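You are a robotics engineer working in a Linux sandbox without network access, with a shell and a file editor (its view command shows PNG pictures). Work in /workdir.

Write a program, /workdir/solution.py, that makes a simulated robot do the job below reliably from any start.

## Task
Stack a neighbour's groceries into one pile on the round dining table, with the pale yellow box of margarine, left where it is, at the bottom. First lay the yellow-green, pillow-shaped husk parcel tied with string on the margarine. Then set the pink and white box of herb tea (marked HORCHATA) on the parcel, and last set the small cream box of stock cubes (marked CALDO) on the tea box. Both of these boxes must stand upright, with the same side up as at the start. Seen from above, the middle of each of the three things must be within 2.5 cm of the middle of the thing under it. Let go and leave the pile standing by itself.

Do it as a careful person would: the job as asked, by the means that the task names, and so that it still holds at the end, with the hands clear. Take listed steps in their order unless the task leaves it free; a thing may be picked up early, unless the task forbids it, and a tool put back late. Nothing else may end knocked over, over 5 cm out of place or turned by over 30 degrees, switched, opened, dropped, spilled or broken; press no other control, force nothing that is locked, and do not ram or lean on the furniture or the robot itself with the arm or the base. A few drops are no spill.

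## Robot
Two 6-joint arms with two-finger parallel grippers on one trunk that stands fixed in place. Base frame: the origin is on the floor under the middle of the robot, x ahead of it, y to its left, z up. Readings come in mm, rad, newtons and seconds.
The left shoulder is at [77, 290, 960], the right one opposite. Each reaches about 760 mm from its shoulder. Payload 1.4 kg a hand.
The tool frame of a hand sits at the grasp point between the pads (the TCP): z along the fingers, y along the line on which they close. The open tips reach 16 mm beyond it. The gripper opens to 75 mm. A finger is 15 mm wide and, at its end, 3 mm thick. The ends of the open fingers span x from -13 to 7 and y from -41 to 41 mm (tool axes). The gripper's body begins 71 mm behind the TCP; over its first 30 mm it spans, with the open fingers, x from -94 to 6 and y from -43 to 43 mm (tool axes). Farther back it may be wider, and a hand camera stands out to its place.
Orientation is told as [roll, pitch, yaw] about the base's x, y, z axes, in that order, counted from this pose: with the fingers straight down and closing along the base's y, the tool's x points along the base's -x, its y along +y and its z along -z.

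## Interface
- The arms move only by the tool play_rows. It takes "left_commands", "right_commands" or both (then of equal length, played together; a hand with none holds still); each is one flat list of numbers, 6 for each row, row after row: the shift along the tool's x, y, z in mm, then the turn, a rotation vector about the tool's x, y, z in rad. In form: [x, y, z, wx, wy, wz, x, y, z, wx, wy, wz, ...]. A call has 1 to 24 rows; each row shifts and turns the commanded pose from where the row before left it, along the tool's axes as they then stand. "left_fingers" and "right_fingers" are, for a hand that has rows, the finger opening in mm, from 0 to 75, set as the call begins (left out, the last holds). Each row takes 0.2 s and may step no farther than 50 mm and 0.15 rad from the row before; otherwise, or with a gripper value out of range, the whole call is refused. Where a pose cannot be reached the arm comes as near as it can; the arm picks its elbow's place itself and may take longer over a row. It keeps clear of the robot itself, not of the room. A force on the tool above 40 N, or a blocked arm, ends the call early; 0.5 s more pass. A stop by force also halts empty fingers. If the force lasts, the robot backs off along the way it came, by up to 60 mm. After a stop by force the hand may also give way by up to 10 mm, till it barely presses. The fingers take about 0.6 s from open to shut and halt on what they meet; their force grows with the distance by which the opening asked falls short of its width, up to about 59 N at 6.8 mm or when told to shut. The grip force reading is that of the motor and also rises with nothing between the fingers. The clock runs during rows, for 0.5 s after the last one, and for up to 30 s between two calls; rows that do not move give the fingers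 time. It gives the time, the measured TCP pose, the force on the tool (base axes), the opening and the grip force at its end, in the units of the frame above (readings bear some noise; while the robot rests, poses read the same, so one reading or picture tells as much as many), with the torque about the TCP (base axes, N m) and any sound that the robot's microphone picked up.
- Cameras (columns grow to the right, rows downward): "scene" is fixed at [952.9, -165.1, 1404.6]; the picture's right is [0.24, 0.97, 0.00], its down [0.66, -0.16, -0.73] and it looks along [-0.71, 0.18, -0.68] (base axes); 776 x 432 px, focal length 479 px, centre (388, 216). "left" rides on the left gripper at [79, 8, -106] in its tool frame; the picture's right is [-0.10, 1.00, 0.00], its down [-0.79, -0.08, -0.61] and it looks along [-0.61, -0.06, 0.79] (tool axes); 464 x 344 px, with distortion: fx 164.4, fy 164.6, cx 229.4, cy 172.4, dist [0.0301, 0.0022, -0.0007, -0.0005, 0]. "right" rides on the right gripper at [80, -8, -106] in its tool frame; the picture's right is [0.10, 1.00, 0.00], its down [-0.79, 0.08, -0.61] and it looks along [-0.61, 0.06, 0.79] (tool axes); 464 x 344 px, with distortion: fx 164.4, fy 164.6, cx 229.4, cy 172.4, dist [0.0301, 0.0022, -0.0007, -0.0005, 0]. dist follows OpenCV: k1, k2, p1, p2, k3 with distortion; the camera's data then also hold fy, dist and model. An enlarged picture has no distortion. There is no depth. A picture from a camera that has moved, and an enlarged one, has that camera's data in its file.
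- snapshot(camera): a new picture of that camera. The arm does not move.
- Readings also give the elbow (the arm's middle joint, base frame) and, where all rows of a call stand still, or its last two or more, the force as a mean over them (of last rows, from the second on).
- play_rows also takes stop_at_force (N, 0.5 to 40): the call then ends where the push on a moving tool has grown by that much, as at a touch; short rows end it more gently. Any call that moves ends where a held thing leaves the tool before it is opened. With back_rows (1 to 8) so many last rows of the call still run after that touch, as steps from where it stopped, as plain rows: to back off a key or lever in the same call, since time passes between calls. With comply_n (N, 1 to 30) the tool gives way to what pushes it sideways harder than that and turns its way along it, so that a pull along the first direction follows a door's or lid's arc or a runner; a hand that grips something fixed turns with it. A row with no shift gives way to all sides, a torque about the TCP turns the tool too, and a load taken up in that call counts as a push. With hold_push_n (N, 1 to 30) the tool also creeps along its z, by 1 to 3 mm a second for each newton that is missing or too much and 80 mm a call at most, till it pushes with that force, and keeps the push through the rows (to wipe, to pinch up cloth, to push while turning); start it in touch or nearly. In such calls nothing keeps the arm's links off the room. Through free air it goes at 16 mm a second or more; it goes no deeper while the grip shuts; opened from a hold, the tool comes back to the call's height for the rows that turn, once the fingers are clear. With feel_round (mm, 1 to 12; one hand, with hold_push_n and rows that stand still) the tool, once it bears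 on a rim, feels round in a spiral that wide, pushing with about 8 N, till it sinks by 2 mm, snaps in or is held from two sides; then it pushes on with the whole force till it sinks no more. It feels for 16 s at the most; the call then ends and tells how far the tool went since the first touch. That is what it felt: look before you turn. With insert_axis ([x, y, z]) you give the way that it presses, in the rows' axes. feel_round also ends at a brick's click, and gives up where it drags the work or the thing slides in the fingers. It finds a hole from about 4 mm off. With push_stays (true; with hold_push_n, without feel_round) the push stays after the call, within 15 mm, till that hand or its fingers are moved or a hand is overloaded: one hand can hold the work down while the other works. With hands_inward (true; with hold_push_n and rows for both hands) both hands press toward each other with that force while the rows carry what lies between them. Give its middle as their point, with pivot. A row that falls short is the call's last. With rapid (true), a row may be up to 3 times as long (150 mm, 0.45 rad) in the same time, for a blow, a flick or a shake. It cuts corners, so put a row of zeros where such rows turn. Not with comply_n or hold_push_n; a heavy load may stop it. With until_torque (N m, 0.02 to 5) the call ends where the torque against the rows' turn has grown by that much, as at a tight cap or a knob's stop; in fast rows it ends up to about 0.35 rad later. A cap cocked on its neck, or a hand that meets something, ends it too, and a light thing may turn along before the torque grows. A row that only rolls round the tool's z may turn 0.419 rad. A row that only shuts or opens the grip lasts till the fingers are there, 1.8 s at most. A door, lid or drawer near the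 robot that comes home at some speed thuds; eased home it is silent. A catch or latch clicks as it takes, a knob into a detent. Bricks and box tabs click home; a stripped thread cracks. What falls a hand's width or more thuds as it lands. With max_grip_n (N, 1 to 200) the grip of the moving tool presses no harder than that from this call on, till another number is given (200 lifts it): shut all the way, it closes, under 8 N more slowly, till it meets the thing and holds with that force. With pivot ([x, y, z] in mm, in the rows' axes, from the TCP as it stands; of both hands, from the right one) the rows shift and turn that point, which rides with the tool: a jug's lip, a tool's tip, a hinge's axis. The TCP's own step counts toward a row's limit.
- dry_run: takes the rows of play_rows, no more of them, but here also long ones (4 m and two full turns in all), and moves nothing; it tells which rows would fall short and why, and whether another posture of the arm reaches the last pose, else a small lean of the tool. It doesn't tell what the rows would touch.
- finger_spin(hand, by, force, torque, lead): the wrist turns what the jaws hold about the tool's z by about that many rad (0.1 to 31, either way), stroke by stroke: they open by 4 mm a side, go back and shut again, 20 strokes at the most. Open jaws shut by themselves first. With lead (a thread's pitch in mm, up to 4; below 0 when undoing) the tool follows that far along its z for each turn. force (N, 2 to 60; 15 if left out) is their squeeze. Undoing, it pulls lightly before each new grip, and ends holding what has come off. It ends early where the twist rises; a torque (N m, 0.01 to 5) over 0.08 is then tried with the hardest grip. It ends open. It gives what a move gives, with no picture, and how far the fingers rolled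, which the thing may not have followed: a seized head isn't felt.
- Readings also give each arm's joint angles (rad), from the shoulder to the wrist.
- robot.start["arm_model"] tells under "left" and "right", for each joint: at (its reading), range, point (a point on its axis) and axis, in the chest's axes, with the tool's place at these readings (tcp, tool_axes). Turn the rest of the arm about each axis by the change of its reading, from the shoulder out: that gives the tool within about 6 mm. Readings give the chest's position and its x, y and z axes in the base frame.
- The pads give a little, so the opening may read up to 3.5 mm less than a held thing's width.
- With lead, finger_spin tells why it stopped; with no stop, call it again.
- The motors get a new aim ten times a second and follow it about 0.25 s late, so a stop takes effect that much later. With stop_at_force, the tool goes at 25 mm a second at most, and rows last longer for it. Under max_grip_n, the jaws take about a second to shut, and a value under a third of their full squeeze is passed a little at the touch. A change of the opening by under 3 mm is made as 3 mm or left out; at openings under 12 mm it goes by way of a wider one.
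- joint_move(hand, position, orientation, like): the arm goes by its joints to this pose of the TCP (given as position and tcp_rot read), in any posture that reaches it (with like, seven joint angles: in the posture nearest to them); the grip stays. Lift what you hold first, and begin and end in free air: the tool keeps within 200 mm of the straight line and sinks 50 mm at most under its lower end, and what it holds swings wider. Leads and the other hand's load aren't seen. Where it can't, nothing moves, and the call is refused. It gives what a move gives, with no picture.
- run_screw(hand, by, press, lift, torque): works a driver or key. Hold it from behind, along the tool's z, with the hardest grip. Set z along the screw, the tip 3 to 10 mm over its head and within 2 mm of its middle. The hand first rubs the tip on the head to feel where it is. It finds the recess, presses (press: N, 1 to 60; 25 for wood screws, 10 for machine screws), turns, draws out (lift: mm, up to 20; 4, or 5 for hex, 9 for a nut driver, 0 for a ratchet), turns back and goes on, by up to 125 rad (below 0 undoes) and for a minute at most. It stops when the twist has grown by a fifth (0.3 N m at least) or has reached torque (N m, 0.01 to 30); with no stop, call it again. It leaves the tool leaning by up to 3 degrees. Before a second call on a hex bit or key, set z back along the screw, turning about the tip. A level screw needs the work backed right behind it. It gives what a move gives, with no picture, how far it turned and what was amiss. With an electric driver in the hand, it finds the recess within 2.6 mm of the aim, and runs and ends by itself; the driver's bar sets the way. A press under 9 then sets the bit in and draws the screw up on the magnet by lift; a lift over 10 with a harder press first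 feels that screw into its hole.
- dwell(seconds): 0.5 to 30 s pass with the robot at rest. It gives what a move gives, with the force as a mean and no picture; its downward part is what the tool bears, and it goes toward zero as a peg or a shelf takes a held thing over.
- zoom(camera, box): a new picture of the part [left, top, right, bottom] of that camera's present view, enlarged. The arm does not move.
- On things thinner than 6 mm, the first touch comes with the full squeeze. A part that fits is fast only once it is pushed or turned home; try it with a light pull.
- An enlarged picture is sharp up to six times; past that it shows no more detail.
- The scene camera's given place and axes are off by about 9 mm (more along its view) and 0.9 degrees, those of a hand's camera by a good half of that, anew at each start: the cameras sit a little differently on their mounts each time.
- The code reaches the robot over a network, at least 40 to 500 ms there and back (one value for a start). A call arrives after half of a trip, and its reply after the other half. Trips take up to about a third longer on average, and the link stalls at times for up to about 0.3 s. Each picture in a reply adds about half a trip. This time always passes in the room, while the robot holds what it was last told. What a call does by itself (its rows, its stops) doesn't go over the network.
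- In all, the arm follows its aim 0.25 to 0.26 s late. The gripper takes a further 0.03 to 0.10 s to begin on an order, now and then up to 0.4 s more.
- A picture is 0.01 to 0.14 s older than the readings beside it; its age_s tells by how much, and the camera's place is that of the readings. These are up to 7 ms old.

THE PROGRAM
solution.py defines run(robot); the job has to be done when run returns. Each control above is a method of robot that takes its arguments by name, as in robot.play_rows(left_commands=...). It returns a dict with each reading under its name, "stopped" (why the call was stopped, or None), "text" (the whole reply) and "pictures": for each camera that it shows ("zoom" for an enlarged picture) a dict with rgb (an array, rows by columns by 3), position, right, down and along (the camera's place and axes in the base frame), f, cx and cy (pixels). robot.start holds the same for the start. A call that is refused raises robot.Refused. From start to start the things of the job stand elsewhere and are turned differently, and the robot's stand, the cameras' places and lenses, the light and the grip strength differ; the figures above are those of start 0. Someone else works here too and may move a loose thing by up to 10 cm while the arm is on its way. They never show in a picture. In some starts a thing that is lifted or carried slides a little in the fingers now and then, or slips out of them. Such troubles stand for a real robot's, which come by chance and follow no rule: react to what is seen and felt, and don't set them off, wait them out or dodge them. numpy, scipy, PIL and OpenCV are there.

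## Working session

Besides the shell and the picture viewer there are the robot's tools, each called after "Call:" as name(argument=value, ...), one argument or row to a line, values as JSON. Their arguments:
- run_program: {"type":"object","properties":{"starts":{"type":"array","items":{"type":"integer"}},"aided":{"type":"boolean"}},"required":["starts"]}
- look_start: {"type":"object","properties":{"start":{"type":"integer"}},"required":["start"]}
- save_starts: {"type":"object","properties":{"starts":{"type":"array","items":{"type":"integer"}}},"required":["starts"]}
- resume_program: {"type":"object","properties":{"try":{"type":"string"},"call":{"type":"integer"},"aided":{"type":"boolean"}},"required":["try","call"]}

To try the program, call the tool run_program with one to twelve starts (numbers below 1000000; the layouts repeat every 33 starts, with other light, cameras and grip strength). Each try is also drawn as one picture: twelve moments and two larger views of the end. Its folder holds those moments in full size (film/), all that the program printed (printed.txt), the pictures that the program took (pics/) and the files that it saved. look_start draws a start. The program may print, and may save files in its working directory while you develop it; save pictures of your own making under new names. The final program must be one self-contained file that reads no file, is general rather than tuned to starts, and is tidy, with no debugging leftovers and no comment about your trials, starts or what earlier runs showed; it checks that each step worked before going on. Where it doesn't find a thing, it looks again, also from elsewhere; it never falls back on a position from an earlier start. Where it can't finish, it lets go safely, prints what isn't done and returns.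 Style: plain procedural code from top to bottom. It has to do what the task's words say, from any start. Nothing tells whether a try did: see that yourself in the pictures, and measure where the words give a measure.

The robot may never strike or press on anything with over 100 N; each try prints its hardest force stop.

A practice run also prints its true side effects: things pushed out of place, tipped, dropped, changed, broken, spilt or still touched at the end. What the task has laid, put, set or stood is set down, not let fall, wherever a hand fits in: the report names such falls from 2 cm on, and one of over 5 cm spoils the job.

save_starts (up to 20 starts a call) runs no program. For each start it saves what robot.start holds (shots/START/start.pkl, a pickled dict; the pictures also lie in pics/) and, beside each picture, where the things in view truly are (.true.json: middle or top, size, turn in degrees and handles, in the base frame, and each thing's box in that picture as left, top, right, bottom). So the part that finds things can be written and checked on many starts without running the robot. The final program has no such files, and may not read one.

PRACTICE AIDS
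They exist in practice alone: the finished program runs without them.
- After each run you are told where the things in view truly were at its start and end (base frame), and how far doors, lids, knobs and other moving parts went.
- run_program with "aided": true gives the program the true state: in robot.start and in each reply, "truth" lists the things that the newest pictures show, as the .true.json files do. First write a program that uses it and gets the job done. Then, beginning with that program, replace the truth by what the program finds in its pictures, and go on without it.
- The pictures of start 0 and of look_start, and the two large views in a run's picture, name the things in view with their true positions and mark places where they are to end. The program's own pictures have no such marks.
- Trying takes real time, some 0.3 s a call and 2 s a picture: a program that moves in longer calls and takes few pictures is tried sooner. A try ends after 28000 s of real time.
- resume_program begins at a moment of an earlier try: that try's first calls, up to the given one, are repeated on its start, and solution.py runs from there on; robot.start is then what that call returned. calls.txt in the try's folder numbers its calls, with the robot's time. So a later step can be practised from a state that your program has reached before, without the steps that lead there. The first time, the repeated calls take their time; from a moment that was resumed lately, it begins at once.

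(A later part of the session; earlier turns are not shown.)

```bash
cd /workdir && ls && ls src dev runs && wc -l src/*.py && cat build.sh
```

```text
__pycache__
build.sh
dev
pics
runs
shots
solution.py
src
start0
dev:
__pycache__
col.pkl
col.py
ds.py
ed.py
faces.pkl
feas.py
find.pkl
fix_6_1.pkl
fix_6_10.pkl
fix_6_11.pkl
fix_6_13.pkl
fix_6_16.pkl
fix_6_2.pkl
fix_6_21.pkl
fix_6_4.pkl
fix_6_5.pkl
fix_6_6.pkl
fix_6_8.pkl
fix_6_9.pkl
geo.py
grip.py
hand.pkl
kin.py
lib.py
like.pkl
ov.py
ov0.png
ov1.png
ov2.png
ov3.png
ov4.png
ov5.png
print.pkl
replay.py
sh.py
src_009
src_012
stat.py
t1.py
t2.py
t3.py
t4.py
t_col.py
t_col2.py
t_faces.py
t_faces2.py
t_find.py
t_fing.py
t_fing2.py
t_hand.py
t_lean.py
t_like.py
t_parcel.py
t_park.py
t_plan.py
t_print.py
t_print2.py
t_right.py
t_route.py
t_survey.py
t_x.py
tips.py
v.png
v1.py
z_dev.bak

runs:
003_start0
004_start0
005_start0
005_start12
005_start14
005_start2
005_start22
005_start23
005_start25
005_start27
005_start28
005_start3
005_start4
005_start9
006_start1
006_start10
006_start11
006_start13
006_start16
006_start2
006_start21
006_start4
006_start5
006_start6
006_start8
006_start9
007_start2
008_start0
008_start12
008_start14
008_start15
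008_start17
008_start18
008_start20
008_start22
008_start25
008_start27
008_start29
008_start3
009_start0
009_start12
009_start15
009_start19
009_start20
009_start22
009_start23
009_start24
009_start25
009_start26
009_start27
009_start29
010_start34
010_start35
010_start36
010_start37
010_start38
010_start39
010_start41
010_start42
010_start44
010_start50
010_start53
010_start64
011_start28
012_start37
012_start45
012_start47
012_start53
012_start54
012_start55
012_start57
012_start58
012_start59
012_start61
012_start62
012_start65
013_start47
014_start47
015_start47

src:
a_head.py
b_arm.py
c_vision.py
d_find.py
e_move.py
f_sight.py
g_survey.py
h_plan.py
k_job.py
z_dev.py
  157 src/a_head.py
  115 src/b_arm.py
  214 src/c_vision.py
  168 src/d_find.py
  141 src/e_move.py
   91 src/f_sight.py
  178 src/g_survey.py
  152 src/h_plan.py
  190 src/k_job.py
  109 src/z_dev.py
 1515 total
#!/bin/bash
# build.sh [final]: concatenate the parts; without "final" the dev tail is appended
cd /workdir
if [ "$1" = final ]; then cat src/[a-y]_*.py > solution.py; else cat src/[a-z]_*.py > solution.py; fi
python -m py_compile solution.py && wc -l solution.py
```

```bash
cd /workdir && cat src/a_head.py src/b_arm.py src/c_vision.py
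```

```text
"""Stack the parcel, the tea box and the stock cubes on the margarine.

The things are found by fitting their outlines to the scene camera's pictures. Since the arms'
readings are off, every grip and every set-down is steered by the hand's own camera.
Poses are 4 x 4 matrices in the base frame; lengths are in mm, angles in degrees unless noted.
"""
import itertools

import cv2
import numpy as np
from scipy.optimize import least_squares
from scipy.signal import detrend
from scipy.sparse import coo_matrix
from scipy.sparse.csgraph import dijkstra
from scipy.spatial import ConvexHull
from scipy.spatial.distance import cdist
from scipy.spatial.transform import Rotation

TABLE_Z = 760.0
TABLE_RADIUS = 555.0
WORK_AREA = np.array([450.0, 0.0, TABLE_Z])
SIZE = {"margarine": (110.0, 60.0, 45.0), "parcel": (100.0, 55.0, 28.0),
        "tea": (120.0, 60.0, 70.0), "cubes": (70.0, 30.0, 50.0)}
ROUNDING = {"margarine": 0.0, "parcel": 11.0, "tea": 0.0, "cubes": 0.0}
# Yellowness and redness of the things (logarithms of colour ratios): usual values and their scatter.
TINT = {"margarine": ((0.19, 0.035), (0.045, 0.02)), "parcel": ((0.35, 0.0), (0.05, 0.018)),
        "tea": ((-0.015, 0.095), (0.03, 0.03)), "cubes": ((0.095, 0.052), (0.04, 0.02))}
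# How dark the two boxes' print is on each face (axis, side), from the bottom up; their undersides are blank.
PRINT = {(0, -1): "00000200000", (0, 1): "00000200000", (1, -1): "21440032256", (1, 1): "23301111100",
         (2, 1): "00013331000"}
BOXES = ("tea", "cubes")
PILE = ("margarine", "parcel", "tea", "cubes")
HANDS = ("left", "right")
PARKING_SWING = {"left": 40.0, "right": -45.0}
OPEN = 75.0
GRIP_FORCE = {"parcel": 5.0, "tea": 9.0, "cubes": 9.0}
GRIP_DEPTH = {"parcel": 12.0, "tea": 30.0, "cubes": 28.0}
TRAVEL_GAP = 50.0
WELL_CENTRED = 18.0
MOST_MOVES = 14
MOST_LOOKOUTS = 5
HOPELESS = 70.0
# The share of an outline that a picture has to bear out.
GOOD_FIT, FAIR_FIT, NO_FIT = 0.5, 0.3, 0.15
# How far a thing may be from where it is thought to be.
SURE, UNSURE = 1.5, 5.0
# How far (shift, twist) a hand may be from where it is thought to be, for each round of a fit.
WIDE, NEAR, FINE = ((14, 2.5), (5, 1.5), (2, 0.7)), ((4, 1.0),), ((2, 0.5),)
UP = np.array([0.0, 0.0, 1.0])
FINGERS_DOWN = np.diag([-1.0, 1.0, -1.0])
# A box upright, on a side and on an end; then the same with the opposite face up.
RESTS = Rotation.from_euler("xy", [[0, 0], [90, 0], [0, 90], [180, 0], [-90, 0], [0, -90]], True).as_matrix().round()


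# ---------------------------------------------------------------- poses and solids

def frame(R=np.eye(3), p=(0.0, 0.0, 0.0)):
    """A pose, or a stack of poses, from rotations and positions."""
    R, p = np.asarray(R, float), np.asarray(p, float)
    T = np.zeros(np.broadcast_shapes(R.shape[:-2], p.shape[:-1]) + (4, 4))
    T[..., :3, :3], T[..., :3, 3], T[..., 3, 3] = R, p, 1.0
    return T


def turn(axes, degrees):
    return Rotation.from_euler(axes, degrees, degrees=True).as_matrix()


def nudge(step):
    """The pose for a shift and a rotation vector in degrees, six numbers in all."""
    step = np.asarray(step, float)
    return frame(Rotation.from_rotvec(step[..., 3:], degrees=True).as_matrix(), step[..., :3])


def step_of(T):
    return np.r_[T[:3, 3], Rotation.from_matrix(T[:3, :3]).as_rotvec(degrees=True)]


def inv(T):
    return np.linalg.inv(T)


def raised(T, height):
    return frame(p=np.multiply.outer(height, UP)) @ T


def distance(a, b):
    return np.linalg.norm((a - b)[:3, 3])


def shortfall(value, wanted):
    """A cost that is zero with enough to spare, one with nothing to spare and grows beyond."""
    return np.maximum(0, 1 - value / wanted) ** 2


def rotate(T, vectors):
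    return vectors @ np.swapaxes(T[..., :3, :3], -1, -2)


def place(T, points):
    return rotate(T, points) + T[..., None, :3, 3]


def unit(vectors):
    return vectors / (np.linalg.norm(vectors, axis=-1, keepdims=True) + 1e-9)


def corners(size):
    return np.array(list(itertools.product((-0.5, 0.5), repeat=3))) * size


def top_of(name, pose):
    return pose[..., 2, 3] + np.abs(pose[..., 2, :3]) @ SIZE[name] / 2


def foot_of(name, pose):
    return 2 * pose[..., 2, 3] - top_of(name, pose)


def rest_of(pose):
    """The turn that puts a thing squarely on the face that is lowest in a pose."""
    return max(RESTS, key=lambda rest: rest[2] @ pose[2, :3])


def is_upright(pose):
    return pose[2, 2] > 0.98


def standing(name, rest, spots):
    """The poses of a thing that is turned by rest and has its foot on the spots."""
    return raised(frame(rest, spots), top_of(name, frame(rest)))


def alike(a, b):
    """Whether two poses of a box fill about the same space."""
    return distance(a, b) < 12 and np.abs(np.diag(a[:3, :3].T @ b[:3, :3])).min() > 0.95


def box_distance(points, T, size):
    """Signed distance of points from a box."""
    out = np.abs((points - T[:3, 3]) @ T[:3, :3]) - np.array(size) / 2
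    return np.linalg.norm(np.maximum(out, 0), axis=-1) + np.minimum(out.max(-1), 0)


def hidden(eye, points, solids):
    """Which points lie behind one of the convex solids, each given by its vertices."""
    result = np.zeros(points.shape[:-1], bool)
    for vertices in solids:
        planes = np.unique(ConvexHull(vertices).equations.round(5), axis=0)
        outside = planes[:, :3] @ eye + planes[:, 3]
        slope = (points - eye) @ planes[:, :3].T
        crossing = -outside / np.where(slope == 0, 1e-9, slope)
        enter = np.where(slope < 0, crossing, 0).max(-1)
        leave = np.where(slope < 0, 1, crossing).min(-1)
        result |= np.maximum(enter, 0) < np.minimum(leave, 1)
    return result


# ---------------------------------------------------------------- the arm and the hand

# The edge of an open finger as its camera sees it, from the inner base round the tip (tool axes).
FINGER_EDGE = np.array([[-41.2, 37.5, -36.2], [-16.6, 37.5, 0.8], [-4.1, 37.5, 14.2], [6.4, 37.3, 13.5],
                        [7.4, 39.6, 13.0], [8.2, 43.8, -15.0], [8.5, 51.2, -33.1], [9.7, 58.2, -53.5]])
STAND = frame(p=(45.0, 0.0, 815.0)), (200.0, 870.0, 70.0)
# Points of the hand, and how far from its stand the robot keeps each of them.
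GUARDED = np.array([[87, 0, -116, 38], [0, 42, 10, 20], [0, -42, 10, 20], [0, 62, -55, 20], [0, -62, -55, 20]])


def read_pose(reply, hand):
    return frame(turn("xyz", np.degrees(reply[hand + "_tcp_rot"])) @ FINGERS_DOWN, reply[hand + "_position"])


def arm_geometry(start, hand):
    """Link lengths and angle limits of an arm, from the robot's own model."""
    model = start["arm_model"][hand]
    point, axis = np.array(model["point"]) + start["chest position"], np.array(model["axis"])
    tool = frame(np.array(model["tool_axes"]).T, np.add(model["tcp"], start["chest position"]))
    wrist = point[6] + axis[6] * ((point[5] - point[6]) @ axis[6])
    arm = {"base": np.r_[point[0, :2], point[1, 2]], "offset": np.linalg.norm((point[1] - point[0])[:2]),
           "upper": np.linalg.norm(point[3] - point[1]), "fore": np.linalg.norm(point[4] - point[3]),
           "neck": np.linalg.norm(wrist - point[4]), "wrist": place(inv(tool), wrist[None])}
    angles = posture(arm, tool)[0]
    side = np.array([-np.sin(angles[0]), np.cos(angles[0]), 0])
    joints = [0, 1, 3, 4, 5, 6]
    sense = np.sign((axis[joints] * [UP, side, side, side, np.cross(tool[:3, 2], side), tool[:3, 2]]).sum(1))
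    travel = np.array(model["range"])[joints] - np.array(model["at"])[joints, None]
    arm["limits"] = np.sort(angles[:, None] + sense[:, None] * travel, axis=1)
    return arm


def posture(arm, tool):
    """Joint angles (rad), the reach to spare, and shoulder, elbow, neck and wrist for tool poses."""
    wrist = place(tool, arm["wrist"])[..., 0, :]
    offset, fingers = wrist - arm["base"], tool[..., :3, 2]
    swing = np.arctan2(offset[..., 1], offset[..., 0])
    out = np.stack([np.cos(swing), np.sin(swing), 0 * swing], -1)

    def direction(from_vertical):
        return out * np.sin(from_vertical)[..., None] + UP * np.cos(from_vertical)[..., None]

    lean = np.arcsin(np.clip((fingers * np.cross(UP, out)).sum(-1), -1, 1))
    pitch = np.arctan2((fingers * out).sum(-1), fingers[..., 2]) % (2 * np.pi)
    shoulder, neck = arm["base"] + arm["offset"] * out, wrist - arm["neck"] * direction(pitch)
    span, upper, fore = np.linalg.norm(neck - shoulder, axis=-1), arm["upper"], arm["fore"]
    bend = np.arccos(np.clip((span ** 2 - upper ** 2 - fore ** 2) / (2 * upper * fore), -1, 1))
    rise = (np.arctan2(((neck - shoulder) * out).sum(-1), (neck - shoulder)[..., 2])
            - np.arctan2(fore * np.sin(bend), upper + fore * np.cos(bend)))
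    hinge = direction(pitch + np.pi / 2)
    roll = np.arctan2(-(tool[..., :3, 1] * hinge).sum(-1), (tool[..., :3, 0] * hinge).sum(-1))
    return (np.stack([swing, rise, bend, pitch - rise - bend, lean, roll], -1), upper + fore - span,
            np.stack([shoulder, shoulder + upper * direction(rise), neck, wrist], -2))


def reach_margin(arm, tool):
    """How far tool poses are from the arm's limits, in mm; negative when out of reach."""
    angles, spare, _ = posture(arm, tool)
    room = np.minimum(angles - arm["limits"][:, 0], arm["limits"][:, 1] - angles).min(-1)
    gap = (box_distance(place(tool, GUARDED[:, :3]), *STAND) - GUARDED[:, 3]).min(-1)
    return np.min([spare, 150 * room, 2 * gap], 0)


def hand_solids(tool, opening):
    """The two fingers and the gripper's body as convex solids."""
    finger = np.array([[-7, -1, 16], [9, -1, 16], [-7, 5, 16], [9, 5, 16], [-22, -1, 0],
                       [-70, -1, -65], [11, -1, -65], [-70, 26, -65], [11, 26, -65]]) + [0, opening / 2, 0]
    body = corners((108, 2 * max(46, opening / 2 + 26), 150)) + [-42, 0, -135]
    return [place(tool, part) for part in (finger, finger * [1, -1, 1], body)]


def arm_solids(arm, tool, opening):
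    joints = posture(arm, tool)[2]
    ball = unit(np.array([v for v in itertools.product((-1, 0, 1), repeat=3) if any(v)]))
    links = [np.r_[a + radius * ball, b + radius * ball] for a, b, radius in zip(joints, joints[1:], (50, 55, 85))]
    return links + hand_solids(tool, opening) + [place(tool, corners((120, 36, 44)) + [48, 0, -120])]


def hand_balls(opening):
    """The hand as balls (x, y, z, radius) in the tool's frame; the fingers' ones have no radius."""
    balls = [(x, side * (opening / 2 + 3 + 0.27 * back), 16 - back, 0)
             for back in (0, 10, 22, 36, 50, 64, 78) for side in (-1, 1)
             for x in np.linspace(-13 - 0.9 * back, 7, 2 + back // 25)]
    half = max(45, opening / 2 + 24) - 12
    balls += [(x, y, -76, 12) for x in np.linspace(-82, -4, 5) for y in np.linspace(-half, half, 6)]
    balls += [(-44, 0, -120, 36), (-44, 0, -150, 40), (-44, 0, -180, 50), (87, 0, -116, 22)]
    return np.array(balls + [(x, 0, -122, 9) for x in (10, 30, 50, 70)], float)


def surface(name):
    """Points spread over a thing."""
    return np.array(list(itertools.product(*(np.linspace(-0.5, 0.5, count) for count in (7, 4, 3))))) * SIZE[name]


def width_in(name, grip):
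    """A thing's size along the line on which the fingers close."""
    return SIZE[name][np.abs(grip[1, :3]).argmax()]


def load_balls(name, grip):
    return np.c_[place(grip, surface(name)), np.zeros(len(surface(name)))]


def clearance(tool, balls, things):
    """The least distance of the balls, at tool poses, from the things, the table and the robot's stand.

    Things that stand on others get a wider berth; the fingers may come down to the table.
    """
    points = place(tool, balls[:, :3])
    room = np.minimum(points[..., 2] - TABLE_Z + 20 * (balls[:, 3] == 0), box_distance(points, *STAND))
    for name, pose in things.items():
        berth = ROUNDING[name] + 8 * (foot_of(name, pose) > TABLE_Z + 20)
        room = np.minimum(room, box_distance(points, pose, np.array(SIZE[name]) - 2 * ROUNDING[name]) - berth)
    return (room - balls[:, 3]).min(-1)

# ---------------------------------------------------------------- pictures

def make_view(picture, pose=None):
    """A picture with its camera's pose and its edge directions at three degrees of blur."""
    if pose is None:
        pose = frame(np.column_stack([picture[a] for a in ("right", "down", "along")]), picture["position"])
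    rgb = cv2.GaussianBlur(np.asarray(picture["rgb"], np.float32), (0, 0), 0.8)
    logs = np.log(rgb + 25)
    gx, gy = (cv2.Sobel(logs, cv2.CV_32F, *order, scale=1 / 8) for order in ((1, 0), (0, 1)))
    xx, yy, xy = (gx * gx).mean(2), (gy * gy).mean(2), (gx * gy).mean(2)
    field = np.dstack([xx - yy, 2 * xy]) / (xx + yy + 0.018 ** 2)[..., None]
    brightness = cv2.dilate(rgb.max(2), np.ones((3, 3)))
    return {"pose": pose, "rgb": rgb, "lens": picture.get("dist"),
            "focal": np.array([picture["f"], picture.get("fy", picture["f"])]),
            "centre": np.array([picture["cx"], picture["cy"]]) - 0.5,
            "cast": np.median(np.log((rgb + 8) / (rgb[..., 1:2] + 8)), axis=(0, 1)),
            "glare": cv2.erode(rgb.min(2), np.ones((3, 3))) > 240,
            "brightness": brightness / np.percentile(brightness, 99.5),
            "fields": [cv2.GaussianBlur(field, (0, 0), blur) for blur in (0.6, 1.5, 3.0)]}


def pixels(view, points):
    """Picture coordinates of points given in the camera's frame; far outside if behind it."""
    ahead = points[..., 2] > 0.3 * np.hypot(points[..., 0], points[..., 1]) + 1
    x, y = (np.where(ahead, points[..., i] / np.maximum(points[..., 2], 1), 9) for i in (0, 1))
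    if view["lens"] is not None:
        k1, k2, p1, p2, k3 = view["lens"]
        r2 = x * x + y * y
        gain = 1 + r2 * (k1 + r2 * (k2 + r2 * k3))
        x, y = (x * gain + 2 * p1 * x * y + p2 * (r2 + 2 * x * x),
                y * gain + 2 * p2 * x * y + p1 * (r2 + 2 * y * y))
    return np.stack([x, y], -1) * view["focal"] + view["centre"]


def in_picture(view, spots, border=3):
    rows, columns = view["rgb"].shape[:2]
    return ((spots > border) & (spots < np.array([columns, rows]) - 1 - border)).all(-1)


def project(view, points):
    return pixels(view, place(inv(view["pose"]), points))


def sample(image, spots):
    rows, columns = image.shape[:2]
    at = np.clip(np.rint(spots), 0, [columns - 1, rows - 1]).astype(int)
    return image[at[..., 1], at[..., 0]]


def edge_match(view, points, tangents, blur):
    """How well the picture shows an edge of the right direction at each point (camera's frame)."""
    spots = pixels(view, points)
    along = unit(pixels(view, points + tangents) - spots)
    field = sample(view["fields"][blur], spots)
    match = field[..., 0] * (along[..., 1] ** 2 - along[..., 0] ** 2) - 2 * field[..., 1] * along.prod(-1)
    return np.where(in_picture(view, spots), match, 0)


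def edge_support(view, points, tangents):
    """The sharpest edge match; glare neither bears an edge out nor refutes it."""
    return np.where(sample(view["glare"], pixels(view, points)), 0.45, edge_match(view, points, tangents, 0))


def nearest_edges(view, points, tangents, reach):
    """For each point: the strongest edge nearby, its normal and how clear it is."""
    spots = pixels(view, points)
    along = unit(pixels(view, points + tangents) - spots)
    normal = along[:, ::-1] * [1, -1]
    offsets = np.arange(-reach - 1, reach + 1.1, 0.5)
    profile = 0
    for side in (-1.5, 0, 1.5):
        grid = ((spots + side * along)[:, None] + offsets[:, None] * normal[:, None]).astype(np.float32)
        profile = profile + cv2.remap(view["rgb"], grid, None, cv2.INTER_LINEAR,
                                      borderMode=cv2.BORDER_REPLICATE) / 3
    change = np.linalg.norm(profile[:, 2:] - profile[:, :-2], axis=2) / np.sqrt(3)
    peak = (change[:, 1:-1] >= change[:, :-2]) & (change[:, 1:-1] > change[:, 2:])
    clear = change[:, 1:-1] / (change[:, 1:-1] + 1.5 + 0.04 * profile[:, 2:-2].mean(2))
    merit = peak * clear ** 2 * np.exp(-0.5 * (offsets[2:-2] / reach) ** 2)
    index, best = np.arange(len(spots)), merit.argmax(1)
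    before, top, after = (change[index, best + k] for k in range(3))
    shift = offsets[2:-2][best] + np.clip(0.25 * (after - before) / (2 * top - before - after + 1e-6), -0.3, 0.3)
    return spots + shift[:, None] * normal, normal, merit[index, best] * in_picture(view, spots)


# ---------------------------------------------------------------- outlines and their fit

def outline(name, eye, spacing):
    """Points and tangents along a thing's edges, and which of them face an eye in its frame."""
    radius = ROUNDING[name]
    half = np.array(SIZE[name]) / 2 - radius
    points, tangents, first, second = [], [], [], []
    for axis, a, b in itertools.product(range(3), (-1, 1), (-1, 1)):
        along, one, other = np.roll(np.eye(3), -axis, 0) * [[1], [a], [b]]
        count = max(1, int(round(2 * half[axis] / spacing)))
        for share in (np.arange(count) + 0.5) / count * 2 - 1:
            points.append((share * along + one + other) * half)
            tangents.append(along)
            first.append(one)
            second.append(other)
    points, tangents, first, second = map(np.array, (points, tangents, first, second))
    sight = eye[..., None, :] - points
    faces = [(sight * normal).sum(-1) > radius for normal in (first, second)]
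    if radius == 0:
        return np.broadcast_to(points, sight.shape), tangents, faces[0] | faces[1]
    outward = unit(np.cross(tangents, sight))
    outward *= np.sign((outward * (first + second)).sum(-1, keepdims=True))
    return points + radius * outward, tangents, faces[0] ^ faces[1]


def corner_arcs(name, eye):
    """Points and tangents, a millimetre apart, where an eye sees the rim of a thing's rounded corners."""
    radius = ROUNDING[name]
    centres = corners(np.array(SIZE[name]) - 2 * radius)[:, None]
    sight, angles = unit(eye - centres), np.arange(0, 2 * np.pi, 1 / radius)[:, None]
    across = unit(np.cross(sight, UP))
    outward = np.cos(angles) * across + np.sin(angles) * np.cross(sight, across)
    on_corner = (outward * centres > 0).all(-1)
    return (centres + radius * outward)[on_corner], np.cross(sight, outward)[on_corner]


def solid(name, pose):
    return place(pose, corners(np.array(SIZE[name]) - 0.4 * ROUNDING[name] + 1.5))


def solids_of(things, but=None):
    return [solid(name, pose) for name, pose in things.items() if name != but]


def visible_outline(view, name, pose, solids):
    """The part of a thing's outline that a view can show, evenly spread in it, and its share of the whole."""
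    eye, seen = view["pose"][:3, 3], inv(view["pose"]) @ pose
    points, tangents, facing = outline(name, inv(seen)[:3, 3], 1.0)
    points, tangents = points[facing], tangents[facing]
    if ROUNDING[name]:
        points, tangents = map(np.concatenate, zip((points, tangents), corner_arcs(name, inv(seen)[:3, 3])))
    spots = pixels(view, place(seen, points))
    lengths = np.linalg.norm(pixels(view, place(seen, points + tangents)) - spots, axis=1)
    shown = in_picture(view, spots) & ~hidden(eye, place(pose, points), solids)
    keep = shown & (np.diff(np.cumsum(lengths) // 3, prepend=0) > 0)
    return points[keep], tangents[keep], shown.mean() if keep.sum() >= 12 else 0.0


def search_shift(view, points, tangents, pivot, spread, effort):
    """The few best distinct steps about a pivot that bring an outline onto the picture's edges."""
    rng = np.random.default_rng(0)
    chosen = rng.permutation(len(points))[:140]
    points, tangents = place(inv(pivot), points[chosen]), rotate(inv(pivot), tangents[chosen])
    to_camera, spread = inv(view["pose"]) @ pivot, np.array(spread, float)

    def merit(draws, blur):
        T = (to_camera @ nudge(draws * spread)).astype(np.float32)
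        match = edge_match(view, place(T, points.astype(np.float32)), rotate(T, tangents.astype(np.float32)), blur)
        return match.mean(1) - 0.004 / (1 + blur) * (draws ** 2).sum(1)

    def image_of(draws):
        return pixels(view, place(to_camera @ nudge(draws * spread), points[:30]))

    draws = rng.normal(size=(effort, 6)) * rng.uniform(0.3, 1.3, (effort, 1))
    draws = draws[np.argsort(-merit(draws, 2))[:400]]
    images, seeds = image_of(draws), []
    for i in range(len(draws)):
        if len(seeds) < 2 + effort // 600 and all(np.abs(images[i] - images[j]).mean() > 3 for j in seeds):
            seeds.append(i)
    draws = draws[seeds]
    pixels_per_unit = np.abs(image_of(np.eye(6) * 0.1) - image_of(np.zeros((1, 6)))).mean((1, 2)) * 10
    for blur, stride in ((2, 2.5), (2, 1.8), (1, 1.4), (1, 1.0), (1, 0.7), (0, 0.5), (0, 0.35)):
        width = np.minimum(stride / (pixels_per_unit + 1e-6), 0.25 * stride)
        trials = draws[:, None] + rng.normal(size=(len(draws), 100, 6)) * width * (np.arange(100) > 0)[:, None]
        merits = merit(trials.reshape(-1, 6), blur).reshape(len(draws), -1)
        draws = trials[np.arange(len(draws)), merits.argmax(1)]
    return draws[np.argsort(-merits.max(1))[:1 + effort // 2000]] * spread


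def refine(view, bodies, pivot, spread, start):
    """Fit bodies (pose, points, tangents, slack) to the edges, by a common step and one each."""
    sigma = np.concatenate([spread] + [body[3] for body in bodies]).astype(float)
    free = sigma > 0
    to_camera, from_pivot = inv(view["pose"]), inv(pivot)

    def poses_for(x):
        steps = np.zeros(len(sigma))
        steps[free] = x * sigma[free]
        moves = nudge(steps.reshape(-1, 6))
        return pivot @ moves[0] @ from_pivot, [body[0] @ move for body, move in zip(bodies, moves[1:])]

    def in_camera(x, part=1):
        common, poses = poses_for(x)
        carry = place if part == 1 else rotate
        return np.concatenate([carry(to_camera @ common @ pose, body[part]) for body, pose in zip(bodies, poses)])

    x = np.r_[start, np.zeros(6 * len(bodies))][free] / sigma[free]
    for reach in (4.0, 3.0, 2.0, 1.5):
        spots, normals, weights = nearest_edges(view, in_camera(x), in_camera(x, 2), reach)

        def misfit(x):
            gaps = ((pixels(view, in_camera(x)) - spots) * normals).sum(1) / (0.3 * reach)
            return np.r_[0.15 * reach * np.sign(gaps) * np.sqrt(weights * np.log1p(gaps ** 2)), x]

        x = least_squares(misfit, x, max_nfev=6).x
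    match = edge_support(view, in_camera(x), in_camera(x, 2))
    parts = np.split(match, np.cumsum([len(body[1]) for body in bodies])[:-1])
    common, poses = poses_for(x)
    return {"common": common, "poses": poses, "support": [part.mean() for part in parts],
            "merit": match.mean() - 0.002 * x @ x}


def align(view, bodies, pivot, spread, effort=6000):
    """Search widely, refine the best guesses and return the best fit."""
    points = np.concatenate([place(body[0], body[1]) for body in bodies])
    tangents = np.concatenate([rotate(body[0], body[2]) for body in bodies])
    starts = search_shift(view, points, tangents, pivot, spread, effort)
    return max((refine(view, bodies, pivot, spread, start) for start in starts), key=lambda fit: fit["merit"])
```

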